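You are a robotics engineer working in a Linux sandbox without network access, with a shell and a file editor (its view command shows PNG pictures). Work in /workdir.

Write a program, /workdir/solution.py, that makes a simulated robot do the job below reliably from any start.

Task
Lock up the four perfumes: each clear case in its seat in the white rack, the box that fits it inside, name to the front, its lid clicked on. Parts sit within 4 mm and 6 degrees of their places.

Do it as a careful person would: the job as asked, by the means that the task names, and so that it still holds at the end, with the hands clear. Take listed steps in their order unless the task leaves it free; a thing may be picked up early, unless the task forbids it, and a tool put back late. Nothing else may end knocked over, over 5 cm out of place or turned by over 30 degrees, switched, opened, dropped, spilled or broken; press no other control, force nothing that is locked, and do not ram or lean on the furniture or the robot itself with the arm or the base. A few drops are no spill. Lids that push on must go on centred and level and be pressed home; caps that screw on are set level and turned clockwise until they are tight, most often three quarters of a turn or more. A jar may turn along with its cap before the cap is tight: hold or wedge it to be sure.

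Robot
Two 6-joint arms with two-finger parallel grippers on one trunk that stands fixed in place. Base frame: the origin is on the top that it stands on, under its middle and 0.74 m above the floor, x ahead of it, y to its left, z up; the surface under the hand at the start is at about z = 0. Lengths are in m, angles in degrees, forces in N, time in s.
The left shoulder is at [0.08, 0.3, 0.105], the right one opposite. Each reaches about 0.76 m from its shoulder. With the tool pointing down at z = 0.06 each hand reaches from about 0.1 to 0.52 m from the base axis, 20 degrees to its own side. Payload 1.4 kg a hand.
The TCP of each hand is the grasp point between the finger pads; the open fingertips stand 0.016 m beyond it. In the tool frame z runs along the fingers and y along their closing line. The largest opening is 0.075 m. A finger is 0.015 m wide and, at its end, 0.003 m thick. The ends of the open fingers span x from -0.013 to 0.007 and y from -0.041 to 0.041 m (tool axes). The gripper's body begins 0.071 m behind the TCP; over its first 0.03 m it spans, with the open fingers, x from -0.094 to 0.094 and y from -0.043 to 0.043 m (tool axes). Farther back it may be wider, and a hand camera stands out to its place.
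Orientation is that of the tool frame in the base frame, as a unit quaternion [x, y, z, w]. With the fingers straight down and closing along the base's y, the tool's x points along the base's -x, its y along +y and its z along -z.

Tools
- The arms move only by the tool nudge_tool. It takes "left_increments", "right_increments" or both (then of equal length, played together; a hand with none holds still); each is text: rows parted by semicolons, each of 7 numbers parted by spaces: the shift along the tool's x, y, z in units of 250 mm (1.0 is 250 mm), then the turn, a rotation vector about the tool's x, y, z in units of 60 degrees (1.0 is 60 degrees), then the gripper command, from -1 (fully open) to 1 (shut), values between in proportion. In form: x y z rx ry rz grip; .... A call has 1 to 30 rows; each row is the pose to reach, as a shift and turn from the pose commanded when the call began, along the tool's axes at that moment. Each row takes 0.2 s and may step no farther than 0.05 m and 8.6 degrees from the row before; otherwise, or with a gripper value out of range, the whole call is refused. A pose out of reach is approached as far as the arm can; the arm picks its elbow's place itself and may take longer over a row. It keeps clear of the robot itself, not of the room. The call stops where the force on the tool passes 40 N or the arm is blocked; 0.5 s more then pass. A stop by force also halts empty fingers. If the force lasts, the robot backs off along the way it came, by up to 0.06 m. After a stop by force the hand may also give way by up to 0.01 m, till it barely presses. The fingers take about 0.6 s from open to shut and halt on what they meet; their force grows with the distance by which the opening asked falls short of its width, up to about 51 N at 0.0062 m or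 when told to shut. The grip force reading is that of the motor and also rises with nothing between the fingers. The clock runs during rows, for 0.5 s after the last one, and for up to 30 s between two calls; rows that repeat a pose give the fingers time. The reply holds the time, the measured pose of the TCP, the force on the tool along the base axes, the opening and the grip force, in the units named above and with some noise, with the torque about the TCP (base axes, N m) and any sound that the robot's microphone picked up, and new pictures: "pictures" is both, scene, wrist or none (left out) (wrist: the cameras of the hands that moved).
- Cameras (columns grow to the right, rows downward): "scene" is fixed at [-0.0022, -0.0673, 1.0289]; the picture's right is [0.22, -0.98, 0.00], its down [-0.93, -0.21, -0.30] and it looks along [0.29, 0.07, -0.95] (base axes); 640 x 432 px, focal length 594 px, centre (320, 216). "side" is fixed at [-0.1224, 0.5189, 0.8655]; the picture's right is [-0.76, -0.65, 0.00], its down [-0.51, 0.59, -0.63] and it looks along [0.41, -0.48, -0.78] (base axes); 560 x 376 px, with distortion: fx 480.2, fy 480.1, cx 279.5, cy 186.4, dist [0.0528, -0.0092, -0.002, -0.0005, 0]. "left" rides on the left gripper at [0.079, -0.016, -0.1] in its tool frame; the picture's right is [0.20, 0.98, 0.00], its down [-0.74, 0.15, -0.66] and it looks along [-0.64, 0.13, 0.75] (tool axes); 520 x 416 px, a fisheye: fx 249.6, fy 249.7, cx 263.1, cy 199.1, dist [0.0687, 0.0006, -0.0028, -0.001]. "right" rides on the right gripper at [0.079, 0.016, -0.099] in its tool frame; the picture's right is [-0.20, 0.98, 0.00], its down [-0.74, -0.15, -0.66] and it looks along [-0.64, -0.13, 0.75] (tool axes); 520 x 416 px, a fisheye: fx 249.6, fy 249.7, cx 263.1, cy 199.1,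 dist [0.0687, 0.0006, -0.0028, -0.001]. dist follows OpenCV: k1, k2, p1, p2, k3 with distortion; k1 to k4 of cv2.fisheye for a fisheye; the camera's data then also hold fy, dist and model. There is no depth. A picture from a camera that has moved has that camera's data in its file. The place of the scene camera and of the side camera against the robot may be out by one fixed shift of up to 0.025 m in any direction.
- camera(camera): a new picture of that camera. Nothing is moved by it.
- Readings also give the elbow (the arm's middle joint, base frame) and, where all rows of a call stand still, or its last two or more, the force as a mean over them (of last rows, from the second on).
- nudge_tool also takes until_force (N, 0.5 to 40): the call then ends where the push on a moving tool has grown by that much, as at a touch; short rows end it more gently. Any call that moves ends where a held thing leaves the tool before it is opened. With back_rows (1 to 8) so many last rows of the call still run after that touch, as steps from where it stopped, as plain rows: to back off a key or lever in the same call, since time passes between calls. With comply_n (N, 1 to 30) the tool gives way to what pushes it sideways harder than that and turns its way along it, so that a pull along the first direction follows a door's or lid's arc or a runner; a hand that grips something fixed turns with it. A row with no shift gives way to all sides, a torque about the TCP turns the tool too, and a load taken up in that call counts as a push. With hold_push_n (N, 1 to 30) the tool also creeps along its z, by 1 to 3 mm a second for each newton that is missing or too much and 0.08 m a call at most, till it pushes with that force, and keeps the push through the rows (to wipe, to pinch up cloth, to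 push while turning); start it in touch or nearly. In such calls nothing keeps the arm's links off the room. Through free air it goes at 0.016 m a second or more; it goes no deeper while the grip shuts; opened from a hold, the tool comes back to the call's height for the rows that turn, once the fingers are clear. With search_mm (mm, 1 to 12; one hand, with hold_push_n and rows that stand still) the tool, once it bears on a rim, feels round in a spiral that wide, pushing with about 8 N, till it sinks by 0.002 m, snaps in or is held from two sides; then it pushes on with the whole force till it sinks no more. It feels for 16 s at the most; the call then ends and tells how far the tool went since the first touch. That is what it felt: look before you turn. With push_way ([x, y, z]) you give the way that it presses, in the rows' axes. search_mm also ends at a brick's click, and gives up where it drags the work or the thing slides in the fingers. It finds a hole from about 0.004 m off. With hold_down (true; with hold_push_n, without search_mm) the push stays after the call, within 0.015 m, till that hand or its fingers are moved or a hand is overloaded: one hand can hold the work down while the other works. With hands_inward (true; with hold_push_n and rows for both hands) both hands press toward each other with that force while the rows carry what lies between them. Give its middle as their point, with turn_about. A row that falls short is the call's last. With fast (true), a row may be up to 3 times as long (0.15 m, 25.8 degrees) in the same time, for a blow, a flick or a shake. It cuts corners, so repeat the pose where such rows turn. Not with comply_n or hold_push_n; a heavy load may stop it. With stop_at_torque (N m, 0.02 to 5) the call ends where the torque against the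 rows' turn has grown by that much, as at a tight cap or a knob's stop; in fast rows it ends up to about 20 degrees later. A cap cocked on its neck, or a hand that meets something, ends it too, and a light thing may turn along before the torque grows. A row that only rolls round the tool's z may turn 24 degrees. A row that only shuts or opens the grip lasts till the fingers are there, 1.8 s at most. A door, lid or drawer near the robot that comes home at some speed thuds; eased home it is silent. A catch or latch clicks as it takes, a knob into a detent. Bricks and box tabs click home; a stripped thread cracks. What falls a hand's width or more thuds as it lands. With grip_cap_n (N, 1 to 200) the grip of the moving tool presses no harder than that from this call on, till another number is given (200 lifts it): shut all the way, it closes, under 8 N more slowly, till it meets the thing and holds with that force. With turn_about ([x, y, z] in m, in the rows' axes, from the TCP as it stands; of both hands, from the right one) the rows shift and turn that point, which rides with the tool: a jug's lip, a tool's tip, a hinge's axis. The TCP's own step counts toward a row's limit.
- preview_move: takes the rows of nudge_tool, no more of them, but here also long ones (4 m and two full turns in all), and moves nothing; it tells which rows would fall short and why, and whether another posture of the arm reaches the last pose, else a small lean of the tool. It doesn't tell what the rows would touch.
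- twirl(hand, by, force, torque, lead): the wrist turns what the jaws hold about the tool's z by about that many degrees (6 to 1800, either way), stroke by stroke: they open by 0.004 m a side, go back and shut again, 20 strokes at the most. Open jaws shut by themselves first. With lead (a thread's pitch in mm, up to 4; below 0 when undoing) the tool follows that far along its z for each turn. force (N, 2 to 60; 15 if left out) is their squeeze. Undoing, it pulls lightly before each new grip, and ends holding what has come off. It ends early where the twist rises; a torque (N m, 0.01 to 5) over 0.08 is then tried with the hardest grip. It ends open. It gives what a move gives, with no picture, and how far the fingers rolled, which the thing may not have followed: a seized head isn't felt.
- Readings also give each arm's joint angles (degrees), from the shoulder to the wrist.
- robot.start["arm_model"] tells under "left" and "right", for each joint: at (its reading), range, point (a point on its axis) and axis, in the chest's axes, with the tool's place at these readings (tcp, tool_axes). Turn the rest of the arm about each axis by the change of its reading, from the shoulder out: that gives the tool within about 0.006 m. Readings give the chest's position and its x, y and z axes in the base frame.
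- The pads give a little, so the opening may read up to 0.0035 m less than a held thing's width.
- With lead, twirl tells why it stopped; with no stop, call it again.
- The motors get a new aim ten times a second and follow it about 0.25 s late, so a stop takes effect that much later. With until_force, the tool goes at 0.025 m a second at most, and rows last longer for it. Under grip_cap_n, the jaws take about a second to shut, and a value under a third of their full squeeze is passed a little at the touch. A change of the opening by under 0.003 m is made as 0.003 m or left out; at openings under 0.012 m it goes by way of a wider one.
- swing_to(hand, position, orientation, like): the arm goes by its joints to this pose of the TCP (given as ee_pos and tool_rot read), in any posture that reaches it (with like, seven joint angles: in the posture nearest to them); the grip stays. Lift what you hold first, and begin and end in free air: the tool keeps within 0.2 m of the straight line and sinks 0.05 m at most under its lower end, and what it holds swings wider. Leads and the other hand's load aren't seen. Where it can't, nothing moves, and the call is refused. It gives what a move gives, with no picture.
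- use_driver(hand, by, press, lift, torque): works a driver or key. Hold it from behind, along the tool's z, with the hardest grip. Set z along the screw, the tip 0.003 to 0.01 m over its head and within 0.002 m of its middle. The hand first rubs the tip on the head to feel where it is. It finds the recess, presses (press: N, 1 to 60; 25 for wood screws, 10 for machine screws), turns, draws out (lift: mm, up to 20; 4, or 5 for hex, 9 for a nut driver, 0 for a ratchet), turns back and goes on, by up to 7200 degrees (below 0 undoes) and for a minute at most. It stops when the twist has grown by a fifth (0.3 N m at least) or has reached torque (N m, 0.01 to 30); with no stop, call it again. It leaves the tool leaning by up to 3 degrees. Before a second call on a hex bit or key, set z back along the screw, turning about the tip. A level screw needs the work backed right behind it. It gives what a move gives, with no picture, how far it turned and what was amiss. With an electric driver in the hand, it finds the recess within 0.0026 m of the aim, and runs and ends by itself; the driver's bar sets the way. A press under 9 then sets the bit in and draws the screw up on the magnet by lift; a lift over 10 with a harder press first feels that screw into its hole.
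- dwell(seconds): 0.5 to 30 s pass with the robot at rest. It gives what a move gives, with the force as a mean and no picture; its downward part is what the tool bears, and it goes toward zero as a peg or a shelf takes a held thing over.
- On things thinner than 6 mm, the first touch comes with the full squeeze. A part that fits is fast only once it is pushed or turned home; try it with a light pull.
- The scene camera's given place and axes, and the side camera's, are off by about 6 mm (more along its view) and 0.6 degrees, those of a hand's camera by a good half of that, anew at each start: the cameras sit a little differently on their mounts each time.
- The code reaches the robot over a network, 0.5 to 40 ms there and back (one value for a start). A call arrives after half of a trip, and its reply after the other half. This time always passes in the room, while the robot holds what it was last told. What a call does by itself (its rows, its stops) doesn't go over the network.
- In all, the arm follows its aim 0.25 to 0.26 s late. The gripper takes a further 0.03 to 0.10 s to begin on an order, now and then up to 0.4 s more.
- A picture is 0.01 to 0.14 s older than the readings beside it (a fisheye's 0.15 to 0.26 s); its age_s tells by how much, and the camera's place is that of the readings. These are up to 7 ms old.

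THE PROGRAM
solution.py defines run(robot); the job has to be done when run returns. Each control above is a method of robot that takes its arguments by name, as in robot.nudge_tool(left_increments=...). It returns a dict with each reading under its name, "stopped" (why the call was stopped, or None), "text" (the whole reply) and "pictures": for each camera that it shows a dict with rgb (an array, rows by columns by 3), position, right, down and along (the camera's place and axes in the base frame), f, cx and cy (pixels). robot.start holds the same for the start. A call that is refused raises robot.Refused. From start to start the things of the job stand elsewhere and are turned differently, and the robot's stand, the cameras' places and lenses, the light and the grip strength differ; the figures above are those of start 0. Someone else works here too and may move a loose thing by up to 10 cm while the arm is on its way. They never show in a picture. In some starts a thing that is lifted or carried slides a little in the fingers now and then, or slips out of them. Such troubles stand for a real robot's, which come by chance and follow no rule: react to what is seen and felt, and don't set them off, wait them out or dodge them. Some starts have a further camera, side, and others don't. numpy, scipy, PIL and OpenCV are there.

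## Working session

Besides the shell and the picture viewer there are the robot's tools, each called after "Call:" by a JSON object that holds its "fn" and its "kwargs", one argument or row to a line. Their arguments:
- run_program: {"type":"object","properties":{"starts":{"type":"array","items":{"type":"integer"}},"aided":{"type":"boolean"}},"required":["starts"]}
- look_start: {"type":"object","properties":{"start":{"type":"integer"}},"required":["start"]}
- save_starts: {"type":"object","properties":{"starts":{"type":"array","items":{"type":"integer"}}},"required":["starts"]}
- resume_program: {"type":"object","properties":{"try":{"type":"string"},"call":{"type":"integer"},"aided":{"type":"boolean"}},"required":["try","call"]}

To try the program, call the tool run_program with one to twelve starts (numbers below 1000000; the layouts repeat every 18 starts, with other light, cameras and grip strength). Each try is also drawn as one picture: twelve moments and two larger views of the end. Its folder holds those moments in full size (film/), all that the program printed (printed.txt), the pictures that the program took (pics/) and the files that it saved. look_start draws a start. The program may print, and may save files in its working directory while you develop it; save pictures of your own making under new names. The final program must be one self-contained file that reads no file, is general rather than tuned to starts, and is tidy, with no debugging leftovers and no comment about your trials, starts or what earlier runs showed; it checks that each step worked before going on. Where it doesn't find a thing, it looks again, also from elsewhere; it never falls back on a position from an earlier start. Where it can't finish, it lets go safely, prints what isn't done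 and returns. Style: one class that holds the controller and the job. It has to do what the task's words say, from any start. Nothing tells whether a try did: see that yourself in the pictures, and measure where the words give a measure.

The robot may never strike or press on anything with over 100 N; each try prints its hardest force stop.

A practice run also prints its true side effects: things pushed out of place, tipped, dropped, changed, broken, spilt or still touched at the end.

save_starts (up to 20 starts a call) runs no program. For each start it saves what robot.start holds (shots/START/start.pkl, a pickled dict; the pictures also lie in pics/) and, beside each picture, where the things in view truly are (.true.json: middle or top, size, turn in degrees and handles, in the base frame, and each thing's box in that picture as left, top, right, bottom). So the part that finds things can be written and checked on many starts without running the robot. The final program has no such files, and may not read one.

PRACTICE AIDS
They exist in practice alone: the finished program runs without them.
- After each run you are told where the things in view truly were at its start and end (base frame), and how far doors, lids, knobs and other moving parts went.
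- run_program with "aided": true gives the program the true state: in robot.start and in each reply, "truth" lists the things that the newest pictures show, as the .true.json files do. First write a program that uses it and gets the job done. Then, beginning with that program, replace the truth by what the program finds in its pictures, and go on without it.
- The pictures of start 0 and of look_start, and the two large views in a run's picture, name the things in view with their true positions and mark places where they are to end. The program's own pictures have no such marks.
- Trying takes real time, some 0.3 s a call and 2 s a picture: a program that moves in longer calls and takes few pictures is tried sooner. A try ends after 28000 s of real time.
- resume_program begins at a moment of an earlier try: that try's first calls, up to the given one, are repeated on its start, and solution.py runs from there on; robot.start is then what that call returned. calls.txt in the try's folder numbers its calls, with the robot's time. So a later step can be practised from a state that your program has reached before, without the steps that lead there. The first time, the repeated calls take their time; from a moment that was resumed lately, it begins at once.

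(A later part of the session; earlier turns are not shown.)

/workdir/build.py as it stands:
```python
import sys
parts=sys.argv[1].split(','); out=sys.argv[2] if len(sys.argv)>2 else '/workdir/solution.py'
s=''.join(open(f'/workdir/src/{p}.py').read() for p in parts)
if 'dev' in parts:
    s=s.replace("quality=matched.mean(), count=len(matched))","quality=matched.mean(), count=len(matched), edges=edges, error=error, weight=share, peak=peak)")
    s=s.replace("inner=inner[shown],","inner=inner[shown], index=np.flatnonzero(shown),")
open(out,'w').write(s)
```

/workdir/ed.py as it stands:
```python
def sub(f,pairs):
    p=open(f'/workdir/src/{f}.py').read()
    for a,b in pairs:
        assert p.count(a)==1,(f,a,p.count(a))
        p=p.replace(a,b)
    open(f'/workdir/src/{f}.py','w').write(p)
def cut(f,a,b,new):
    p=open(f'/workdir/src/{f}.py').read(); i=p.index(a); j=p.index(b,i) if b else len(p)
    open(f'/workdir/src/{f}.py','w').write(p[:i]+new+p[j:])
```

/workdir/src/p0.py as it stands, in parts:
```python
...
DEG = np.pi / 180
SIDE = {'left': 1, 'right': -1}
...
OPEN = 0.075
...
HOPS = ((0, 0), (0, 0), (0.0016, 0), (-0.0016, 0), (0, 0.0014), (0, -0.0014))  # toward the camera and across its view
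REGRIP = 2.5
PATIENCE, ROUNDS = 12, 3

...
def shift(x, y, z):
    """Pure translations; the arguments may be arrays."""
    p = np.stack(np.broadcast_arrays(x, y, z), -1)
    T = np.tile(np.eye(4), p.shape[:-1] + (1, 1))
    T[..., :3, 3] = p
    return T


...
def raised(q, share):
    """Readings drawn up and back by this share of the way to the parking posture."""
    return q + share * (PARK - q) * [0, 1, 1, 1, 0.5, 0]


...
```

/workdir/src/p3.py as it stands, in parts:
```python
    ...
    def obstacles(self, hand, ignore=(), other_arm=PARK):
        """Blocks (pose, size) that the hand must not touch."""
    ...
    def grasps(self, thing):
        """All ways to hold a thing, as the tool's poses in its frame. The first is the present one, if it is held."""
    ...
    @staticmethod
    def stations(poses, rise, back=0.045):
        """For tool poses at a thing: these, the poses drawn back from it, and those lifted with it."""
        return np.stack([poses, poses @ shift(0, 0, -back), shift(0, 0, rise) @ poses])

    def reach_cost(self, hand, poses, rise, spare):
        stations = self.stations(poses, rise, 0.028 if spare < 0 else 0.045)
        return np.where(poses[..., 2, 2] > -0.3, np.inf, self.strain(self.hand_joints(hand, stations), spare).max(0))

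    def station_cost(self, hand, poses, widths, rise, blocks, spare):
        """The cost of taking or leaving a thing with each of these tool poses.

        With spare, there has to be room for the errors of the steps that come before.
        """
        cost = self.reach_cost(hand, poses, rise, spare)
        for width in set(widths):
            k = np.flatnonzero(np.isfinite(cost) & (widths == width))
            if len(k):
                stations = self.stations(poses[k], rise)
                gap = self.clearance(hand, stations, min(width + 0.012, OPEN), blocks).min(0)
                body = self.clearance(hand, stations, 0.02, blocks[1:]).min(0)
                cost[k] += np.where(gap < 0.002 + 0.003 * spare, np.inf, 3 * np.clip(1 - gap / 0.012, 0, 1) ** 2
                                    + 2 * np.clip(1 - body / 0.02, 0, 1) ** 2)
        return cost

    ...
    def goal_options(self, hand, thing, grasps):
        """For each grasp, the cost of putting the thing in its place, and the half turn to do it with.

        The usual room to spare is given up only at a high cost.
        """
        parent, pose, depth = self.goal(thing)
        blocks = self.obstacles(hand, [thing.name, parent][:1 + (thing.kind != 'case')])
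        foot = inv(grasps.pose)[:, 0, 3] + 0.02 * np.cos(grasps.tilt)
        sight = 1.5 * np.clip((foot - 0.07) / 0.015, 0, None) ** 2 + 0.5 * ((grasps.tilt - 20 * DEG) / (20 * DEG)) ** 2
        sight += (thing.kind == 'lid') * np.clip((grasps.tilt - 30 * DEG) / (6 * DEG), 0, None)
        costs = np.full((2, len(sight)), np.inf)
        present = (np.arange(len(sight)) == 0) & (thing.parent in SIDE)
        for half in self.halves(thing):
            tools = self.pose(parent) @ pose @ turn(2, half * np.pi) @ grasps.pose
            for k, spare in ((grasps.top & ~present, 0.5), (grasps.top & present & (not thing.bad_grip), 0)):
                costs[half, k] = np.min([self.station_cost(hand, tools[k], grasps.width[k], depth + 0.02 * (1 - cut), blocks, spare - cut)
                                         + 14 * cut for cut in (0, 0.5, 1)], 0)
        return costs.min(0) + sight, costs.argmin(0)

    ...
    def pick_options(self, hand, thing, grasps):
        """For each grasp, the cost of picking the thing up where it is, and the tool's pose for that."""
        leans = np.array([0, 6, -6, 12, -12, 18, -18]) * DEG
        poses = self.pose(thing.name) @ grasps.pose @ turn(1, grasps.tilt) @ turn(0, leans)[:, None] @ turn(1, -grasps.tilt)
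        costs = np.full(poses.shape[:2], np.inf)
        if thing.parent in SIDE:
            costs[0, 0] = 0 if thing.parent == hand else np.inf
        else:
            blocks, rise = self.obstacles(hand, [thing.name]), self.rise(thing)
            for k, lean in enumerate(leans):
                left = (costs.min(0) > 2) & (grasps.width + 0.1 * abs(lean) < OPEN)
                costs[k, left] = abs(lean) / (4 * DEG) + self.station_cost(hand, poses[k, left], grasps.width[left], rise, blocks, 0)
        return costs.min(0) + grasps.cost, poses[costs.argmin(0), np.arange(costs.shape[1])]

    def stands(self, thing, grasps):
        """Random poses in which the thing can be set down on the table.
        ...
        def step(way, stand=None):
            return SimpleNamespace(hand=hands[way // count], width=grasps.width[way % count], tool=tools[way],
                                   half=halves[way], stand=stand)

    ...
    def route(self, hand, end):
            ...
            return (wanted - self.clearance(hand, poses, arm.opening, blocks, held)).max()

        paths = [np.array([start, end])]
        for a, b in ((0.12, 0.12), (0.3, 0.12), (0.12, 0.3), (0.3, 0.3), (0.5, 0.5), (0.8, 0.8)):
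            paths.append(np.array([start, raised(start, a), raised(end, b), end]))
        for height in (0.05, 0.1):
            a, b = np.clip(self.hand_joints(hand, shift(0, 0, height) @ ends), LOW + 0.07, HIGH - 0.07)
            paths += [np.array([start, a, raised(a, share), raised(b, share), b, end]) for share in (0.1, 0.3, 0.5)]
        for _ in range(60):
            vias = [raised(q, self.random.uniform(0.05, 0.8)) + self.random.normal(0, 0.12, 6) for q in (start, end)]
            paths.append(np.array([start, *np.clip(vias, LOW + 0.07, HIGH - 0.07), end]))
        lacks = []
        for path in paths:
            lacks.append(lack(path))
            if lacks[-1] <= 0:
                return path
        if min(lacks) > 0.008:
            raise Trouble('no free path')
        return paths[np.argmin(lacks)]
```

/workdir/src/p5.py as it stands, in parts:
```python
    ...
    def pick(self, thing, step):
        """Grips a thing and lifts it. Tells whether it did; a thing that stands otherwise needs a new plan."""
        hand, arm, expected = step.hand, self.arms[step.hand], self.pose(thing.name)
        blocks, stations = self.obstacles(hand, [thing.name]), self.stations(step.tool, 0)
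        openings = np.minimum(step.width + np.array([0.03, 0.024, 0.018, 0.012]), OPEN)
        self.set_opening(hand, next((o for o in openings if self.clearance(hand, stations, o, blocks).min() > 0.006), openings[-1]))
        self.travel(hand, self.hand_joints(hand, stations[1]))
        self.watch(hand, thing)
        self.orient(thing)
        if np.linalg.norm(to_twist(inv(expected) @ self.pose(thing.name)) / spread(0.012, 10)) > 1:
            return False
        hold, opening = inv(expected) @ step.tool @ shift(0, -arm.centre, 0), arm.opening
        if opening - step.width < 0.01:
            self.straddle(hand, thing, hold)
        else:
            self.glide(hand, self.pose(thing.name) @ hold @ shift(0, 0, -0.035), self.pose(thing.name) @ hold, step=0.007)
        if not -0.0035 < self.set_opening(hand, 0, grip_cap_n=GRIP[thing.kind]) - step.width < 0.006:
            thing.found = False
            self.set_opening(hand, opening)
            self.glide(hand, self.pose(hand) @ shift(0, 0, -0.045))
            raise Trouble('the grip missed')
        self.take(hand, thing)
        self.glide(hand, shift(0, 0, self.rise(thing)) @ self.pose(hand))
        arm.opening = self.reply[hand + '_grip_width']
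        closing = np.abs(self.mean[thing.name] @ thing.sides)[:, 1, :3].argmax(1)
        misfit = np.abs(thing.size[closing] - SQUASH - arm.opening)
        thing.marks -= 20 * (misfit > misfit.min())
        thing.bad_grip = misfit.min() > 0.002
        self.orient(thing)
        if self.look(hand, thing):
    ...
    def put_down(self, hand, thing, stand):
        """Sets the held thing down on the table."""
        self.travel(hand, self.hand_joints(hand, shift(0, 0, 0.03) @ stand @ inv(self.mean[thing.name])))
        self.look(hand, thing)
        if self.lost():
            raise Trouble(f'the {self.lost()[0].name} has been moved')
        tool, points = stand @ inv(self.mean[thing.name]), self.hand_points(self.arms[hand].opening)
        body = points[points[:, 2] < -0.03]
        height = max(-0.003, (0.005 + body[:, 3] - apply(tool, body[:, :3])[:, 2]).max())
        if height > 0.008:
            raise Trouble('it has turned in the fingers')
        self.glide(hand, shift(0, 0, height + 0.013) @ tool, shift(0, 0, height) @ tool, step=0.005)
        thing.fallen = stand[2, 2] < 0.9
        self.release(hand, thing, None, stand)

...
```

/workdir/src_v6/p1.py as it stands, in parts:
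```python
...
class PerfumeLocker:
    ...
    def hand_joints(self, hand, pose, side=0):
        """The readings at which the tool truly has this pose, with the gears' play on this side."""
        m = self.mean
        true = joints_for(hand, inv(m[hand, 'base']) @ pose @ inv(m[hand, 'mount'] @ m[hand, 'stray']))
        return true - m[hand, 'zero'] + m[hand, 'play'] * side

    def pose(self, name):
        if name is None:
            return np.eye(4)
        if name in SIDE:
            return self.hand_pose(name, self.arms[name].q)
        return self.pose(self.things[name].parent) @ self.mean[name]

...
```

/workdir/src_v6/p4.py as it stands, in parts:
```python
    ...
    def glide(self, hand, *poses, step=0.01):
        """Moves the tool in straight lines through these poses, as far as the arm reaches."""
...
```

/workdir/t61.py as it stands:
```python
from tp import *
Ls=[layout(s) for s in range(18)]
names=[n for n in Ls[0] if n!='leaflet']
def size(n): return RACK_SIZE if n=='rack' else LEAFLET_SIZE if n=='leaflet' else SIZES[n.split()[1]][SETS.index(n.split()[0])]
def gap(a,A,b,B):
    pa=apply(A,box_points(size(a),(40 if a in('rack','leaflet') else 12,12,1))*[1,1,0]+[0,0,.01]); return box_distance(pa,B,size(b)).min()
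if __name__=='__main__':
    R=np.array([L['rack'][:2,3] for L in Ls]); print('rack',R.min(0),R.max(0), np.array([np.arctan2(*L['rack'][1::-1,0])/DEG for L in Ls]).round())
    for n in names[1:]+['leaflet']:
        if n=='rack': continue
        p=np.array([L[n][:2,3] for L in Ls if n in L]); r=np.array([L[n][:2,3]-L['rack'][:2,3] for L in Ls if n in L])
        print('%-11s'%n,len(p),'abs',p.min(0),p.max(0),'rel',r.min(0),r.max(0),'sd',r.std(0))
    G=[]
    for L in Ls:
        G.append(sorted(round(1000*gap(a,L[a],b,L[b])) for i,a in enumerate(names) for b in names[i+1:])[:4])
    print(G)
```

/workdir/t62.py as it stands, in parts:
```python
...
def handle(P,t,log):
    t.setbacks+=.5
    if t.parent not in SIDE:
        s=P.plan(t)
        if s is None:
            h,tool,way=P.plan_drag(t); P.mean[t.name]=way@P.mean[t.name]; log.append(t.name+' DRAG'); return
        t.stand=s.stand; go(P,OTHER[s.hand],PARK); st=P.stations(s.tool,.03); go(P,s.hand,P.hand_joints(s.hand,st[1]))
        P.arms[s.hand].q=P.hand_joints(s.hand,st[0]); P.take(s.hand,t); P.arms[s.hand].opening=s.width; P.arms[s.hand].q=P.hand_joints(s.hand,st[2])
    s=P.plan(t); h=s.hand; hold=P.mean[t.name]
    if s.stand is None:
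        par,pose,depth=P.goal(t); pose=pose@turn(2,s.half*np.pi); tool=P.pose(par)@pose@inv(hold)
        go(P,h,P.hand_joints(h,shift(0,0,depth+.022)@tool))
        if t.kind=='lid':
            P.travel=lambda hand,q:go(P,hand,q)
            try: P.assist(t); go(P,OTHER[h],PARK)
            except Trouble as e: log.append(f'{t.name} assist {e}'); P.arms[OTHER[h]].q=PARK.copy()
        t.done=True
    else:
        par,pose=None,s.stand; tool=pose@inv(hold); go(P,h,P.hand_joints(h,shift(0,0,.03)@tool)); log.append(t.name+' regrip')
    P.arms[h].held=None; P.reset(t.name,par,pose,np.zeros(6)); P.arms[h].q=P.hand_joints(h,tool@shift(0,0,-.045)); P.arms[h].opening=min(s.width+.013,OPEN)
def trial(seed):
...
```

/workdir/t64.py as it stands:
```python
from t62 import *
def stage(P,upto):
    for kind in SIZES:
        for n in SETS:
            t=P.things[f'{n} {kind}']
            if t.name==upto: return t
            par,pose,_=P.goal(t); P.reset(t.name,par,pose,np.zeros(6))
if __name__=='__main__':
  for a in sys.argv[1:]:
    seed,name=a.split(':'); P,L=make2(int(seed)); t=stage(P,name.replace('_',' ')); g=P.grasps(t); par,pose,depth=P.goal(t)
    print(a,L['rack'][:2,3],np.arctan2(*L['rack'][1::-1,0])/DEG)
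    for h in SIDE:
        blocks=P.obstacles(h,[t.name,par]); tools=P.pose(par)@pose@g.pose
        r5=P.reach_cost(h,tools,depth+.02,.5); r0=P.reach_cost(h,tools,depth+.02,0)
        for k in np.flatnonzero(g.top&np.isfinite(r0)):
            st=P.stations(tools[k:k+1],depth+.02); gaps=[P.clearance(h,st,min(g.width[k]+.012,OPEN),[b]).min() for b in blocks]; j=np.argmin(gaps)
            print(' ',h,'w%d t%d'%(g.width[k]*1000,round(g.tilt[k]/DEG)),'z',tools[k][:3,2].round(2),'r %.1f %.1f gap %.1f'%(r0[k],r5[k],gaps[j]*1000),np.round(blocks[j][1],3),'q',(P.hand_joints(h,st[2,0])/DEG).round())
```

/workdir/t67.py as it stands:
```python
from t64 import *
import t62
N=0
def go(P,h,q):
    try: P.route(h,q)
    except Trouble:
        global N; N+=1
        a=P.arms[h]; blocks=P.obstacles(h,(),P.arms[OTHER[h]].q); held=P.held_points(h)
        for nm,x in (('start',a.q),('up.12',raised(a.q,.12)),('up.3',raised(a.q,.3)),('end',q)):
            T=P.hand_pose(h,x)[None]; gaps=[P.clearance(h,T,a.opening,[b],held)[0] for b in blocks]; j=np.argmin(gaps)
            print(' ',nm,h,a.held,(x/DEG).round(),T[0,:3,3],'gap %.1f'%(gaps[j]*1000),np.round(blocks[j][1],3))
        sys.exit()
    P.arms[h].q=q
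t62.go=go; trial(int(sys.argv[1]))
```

```bash
cd /workdir; export OMP_NUM_THREADS=1 OPENBLAS_NUM_THREADS=1; python3 - <<'EOF'
from ed import *
sub('p0',[("REGRIP = 2.5\n","BACK, LEAST_BACK = 0.045, 0.028  # how far the hand stands off from a thing before and after gripping it\nREGRIP = 2.5\n")])
sub('p3',[("def stations(poses, rise, back=0.045):","def stations(poses, rise, back=BACK):"),
("""    def reach_cost(self, hand, poses, rise, spare):
        stations = self.stations(poses, rise, 0.028 if spare < 0 else 0.045)
        return np.where(poses[..., 2, 2] > -0.3, np.inf, self.strain(self.hand_joints(hand, stations), spare).max(0))

    def station_cost(self, hand, poses, widths, rise, blocks, spare):
""","""    def reach_cost(self, hand, poses, rise, spare, back=BACK):
        strain = self.strain(self.hand_joints(hand, self.stations(poses, rise, back)), spare).max(0)
        return np.where(poses[..., 2, 2] > -0.3, np.inf, strain)

    def station_cost(self, hand, poses, widths, rise, blocks, spare, back=BACK):
"""),
("cost = self.reach_cost(hand, poses, rise, spare)\n","cost = self.reach_cost(hand, poses, rise, spare, back)\n"),
("""                costs[half, k] = np.min([self.station_cost(hand, tools[k], grasps.width[k], depth + 0.02 * (1 - cut), blocks, spare - cut)
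                                         + 14 * cut for cut in (0, 0.5, 1)], 0)
""","""                costs[half, k] = np.min([14 * cut + self.station_cost(hand, tools[k], grasps.width[k], depth + 0.02 * (1 - cut), blocks,
                                                                      spare - cut, LEAST_BACK if cut else BACK) for cut in (0, 0.5, 1)], 0)
"""),
("""            for k, lean in enumerate(leans):
                left = (costs.min(0) > 2) & (grasps.width + 0.1 * abs(lean) < OPEN)
                costs[k, left] = abs(lean) / (4 * DEG) + self.station_cost(hand, poses[k, left], grasps.width[left], rise, blocks, 0)
""","""            for price, back in ((0, BACK), (7, LEAST_BACK)):
                for k, lean in enumerate(leans):
                    left = (costs.min(0) > price + 2) & np.isinf(costs[k]) & (grasps.width + 0.1 * abs(lean) < OPEN)
                    cost = self.station_cost(hand, poses[k, left], grasps.width[left], rise, blocks, 0, back)
                    costs[k, left] = price + abs(lean) / (4 * DEG) + cost
""")])
sub('p5',[("""        blocks, stations = self.obstacles(hand, [thing.name]), self.stations(step.tool, 0)
""","""        back = BACK if np.isfinite(self.reach_cost(hand, step.tool, 0, 0)) else LEAST_BACK
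        blocks, stations = self.obstacles(hand, [thing.name]), self.stations(step.tool, 0, back)
"""),
("""            self.glide(hand, self.pose(thing.name) @ hold @ shift(0, 0, -0.035), self.pose(thing.name) @ hold, step=0.007)
""","""            self.glide(hand, self.pose(thing.name) @ hold @ shift(0, 0, -min(back, 0.035)), self.pose(thing.name) @ hold, step=0.007)
"""),
("""            self.glide(hand, self.pose(hand) @ shift(0, 0, -0.045))
            raise""","""            self.glide(hand, self.pose(hand) @ shift(0, 0, -BACK))
            raise"""),
("""        self.glide(hand, self.pose(hand) @ shift(0, 0, -0.045))

""","""        self.glide(hand, self.pose(hand) @ shift(0, 0, -BACK))

"""),
("""        \"\"\"Sets the held thing down on the table.\"\"\"
""","""        \"\"\"Sets the held thing down on the table.\"\"\"
        thing.stand = None
""")])
s=open('/workdir/t62.py').read()
s=s.replace("st=P.stations(s.tool,.03);","st=P.stations(s.tool,.03,BACK if np.isfinite(P.reach_cost(s.hand,s.tool,0,0)) else LEAST_BACK); log+=[t.name+' short']*(not np.isfinite(P.reach_cost(s.hand,s.tool,0,0)));").replace("par,pose=None,s.stand;","t.stand=None; par,pose=None,s.stand;")
open('/workdir/t62.py','w').write(s)
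EOF
for s in 1015 1044 1010 1022 1046 5007 1006 1032; do python3 t62.py $s $((s+1)); done
```

```text
1015 regrips 3 {'slim box short': 1} 
1044 regrips 2 {'tall case short': 1, 'squat lid assist no place to look from': 1} 
1010 regrips 3 {'squat case !it is out of reach': 1, 'squat case DRAG': 1} 
1022 regrips 2 {'squat case DRAG': 1} 
1046 regrips 2 {'squat lid DRAG': 1} 
5007 regrips 2 {'tall box !no free path': 1} 
1006 regrips 2 {'squat case !no free path': 15} 
1032 regrips 2  
```

```bash
cd /workdir; export OMP_NUM_THREADS=1 OPENBLAS_NUM_THREADS=1; cat > t71.py <<'EOF'
from t64 import *
import t62
plan0=PerfumeLocker.plan
def plan(P,t):
    s=plan0(P,t)
    if s is None:
        g=P.grasps(t); stands,stop,reach=P.stands(t,g); n=len(g.pose)
        for i,h in enumerate(SIDE):
            c=P.pick_options(h,t,g)[0]; go=P.goal_options(h,t,g)[0]
            print(t.name,P.pose(t.name)[:2,3],h,'picks',[(int(g.width[k]*1000),round(g.tilt[k]/DEG),bool(g.top[k]),round(c[k],1),int(np.isfinite(reach[:,i*n+k]).sum())) for k in np.flatnonzero(np.isfinite(c))],'goals',np.isfinite(go).sum())
        sys.exit()
    return s
PerfumeLocker.plan=plan; trial(int(sys.argv[1]))
EOF
for s in 1022 1046 1076 3 4 25 29 36 49; do echo $s; python3 t71.py $s; done; python3 t67.py 1006
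```

```text
1022
squat case [0.164 0.319] left picks [(43, 50, False, np.float64(3.9), 14), (43, 55, False, np.float64(3.8), 15), (43, 60, False, np.float64(3.5), 16), (43, -45, True, np.float64(6.2), 13), (43, -40, True, np.float64(5.2), 14), (43, -35, True, np.float64(5.4), 15), (43, -30, True, np.float64(6.2), 16), (43, -25, True, np.float64(6.1), 16)] goals 24
squat case [0.164 0.319] right picks [] goals 18
1046
squat lid [0.201 0.187] left picks [] goals 12
squat lid [0.201 0.187] right picks [] goals 46
1076
squat lid [0.1   0.031] left picks [] goals 0
squat lid [0.1   0.031] right picks [] goals 44
3
broad lid [ 0.094 -0.17 ] left picks [] goals 6
broad lid [ 0.094 -0.17 ] right picks [] goals 38
4
broad case [0.599 0.334] left picks [] goals 36
broad case [0.599 0.334] right picks [] goals 50
25
broad lid [ 0.166 -0.293] left picks [] goals 2
broad lid [ 0.166 -0.293] right picks [] goals 36
29
squat lid [0.098 0.051] left picks [] goals 6
squat lid [0.098 0.051] right picks [] goals 46
36
squat lid [0.179 0.211] left picks [] goals 2
squat lid [0.179 0.211] right picks [] goals 46
49
squat case [0.182 0.315] left picks [] goals 18
squat case [0.182 0.315] right picks [] goals 20
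  start left squat case [ 52.  -5. 142.  67. 110. -46.] [0.191 0.288 0.06 ] gap 11.3 [0.045 0.043 0.108]
  up.12 left squat case [ 52.  -9. 137.  68. 109. -46.] [0.204 0.267 0.079] gap 0.2 [0.045 0.043 0.108]
  up.3 left squat case [ 52. -15. 130.  70. 107. -46.] [0.22  0.241 0.116] gap -19.4 [0.045 0.043 0.108]
  end left squat case [ 59.  26. 102.  51.  56.  90.] [ 0.157 -0.062  0.06 ] gap 30.0 [4 4 1]
```

```bash
cd /workdir; export OMP_NUM_THREADS=1 OPENBLAS_NUM_THREADS=1; python3 - <<'EOF'
from ed import *
sub('p3',[("""        for _ in range(60):
            vias = [raised(q, self.random.uniform(0.05, 0.8)) + self.random.normal(0, 0.12, 6) for q in (start, end)]
""","""        for scatter in np.linspace(0.1, 0.25, 150):
            vias = [raised(q, self.random.uniform(0.05, 0.8)) + self.random.normal(0, scatter, 6) for q in (start, end)]
""")])
EOF
python3 t62.py 1006 1007
(python3 t62.py 1100 1190 > v/syn_a.txt 2>&1 &); (python3 t62.py 1200 1290 > v/syn_b.txt 2>&1 &) ; sleep 540
```

```text
1006 regrips 2  
```

```bash
cd /workdir; sleep 560; wc -l v/syn_a.txt v/syn_b.txt; cat v/syn_a.txt v/syn_b.txt | grep -E "\{|LEFT|Error" | cut -c1-200
```

```text
  75 v/syn_a.txt
  77 v/syn_b.txt
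 152 total
1104 regrips 2 {'broad lid DRAG': 1} 
1126 regrips 3 {'broad lid DRAG': 1} 
1127 regrips 6 {'slim box short': 1} 
1132 regrips 3 {'slim box short': 1} 
1138 regrips 5 {'slim box short': 1} 
1160 regrips 4 {'squat case short': 1} 
1171 regrips 2 {'slim box short': 1, 'squat lid DRAG': 1} 
1202 regrips 2 {'broad lid DRAG': 1} 
1203 regrips 3 {'squat case short': 1} 
1210 regrips 1 {'tall case short': 1} 
1211 regrips 2 {'squat lid DRAG': 1} 
1212 regrips 2 {'slim box short': 1} 
1226 regrips 2 {'broad lid DRAG': 1} 
1253 regrips 2 {'slim box short': 1} 
1263 regrips 3 {'tall case short': 1} 
1267 regrips 2 {'squat lid assist no place to look from': 1} 
1276 regrips 4 {'tall lid assist no place to look from': 1} 
```

```bash
cd /workdir; pkill -f t62.py; cat > src/dev4.py <<'EOF'

# dev only: odd starts use the short stand-off for every pick
_pick0=PerfumeLocker.pick
def _pick(s,thing,step):
    if int(_os.getcwd().split('start')[-1])%2: s.reach_cost=lambda *a:np.inf
    try: return _pick0(s,thing,step)
    finally: s.__dict__.pop('reach_cost',None)
PerfumeLocker.pick=_pick
EOF
python3 build.py rec,p0,p1,p2,p2b,p3,p4,p5,dev,dev2,dev4; python3 -c "import ast;ast.parse(open('solution.py').read())"
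```

```text
(no output)
```

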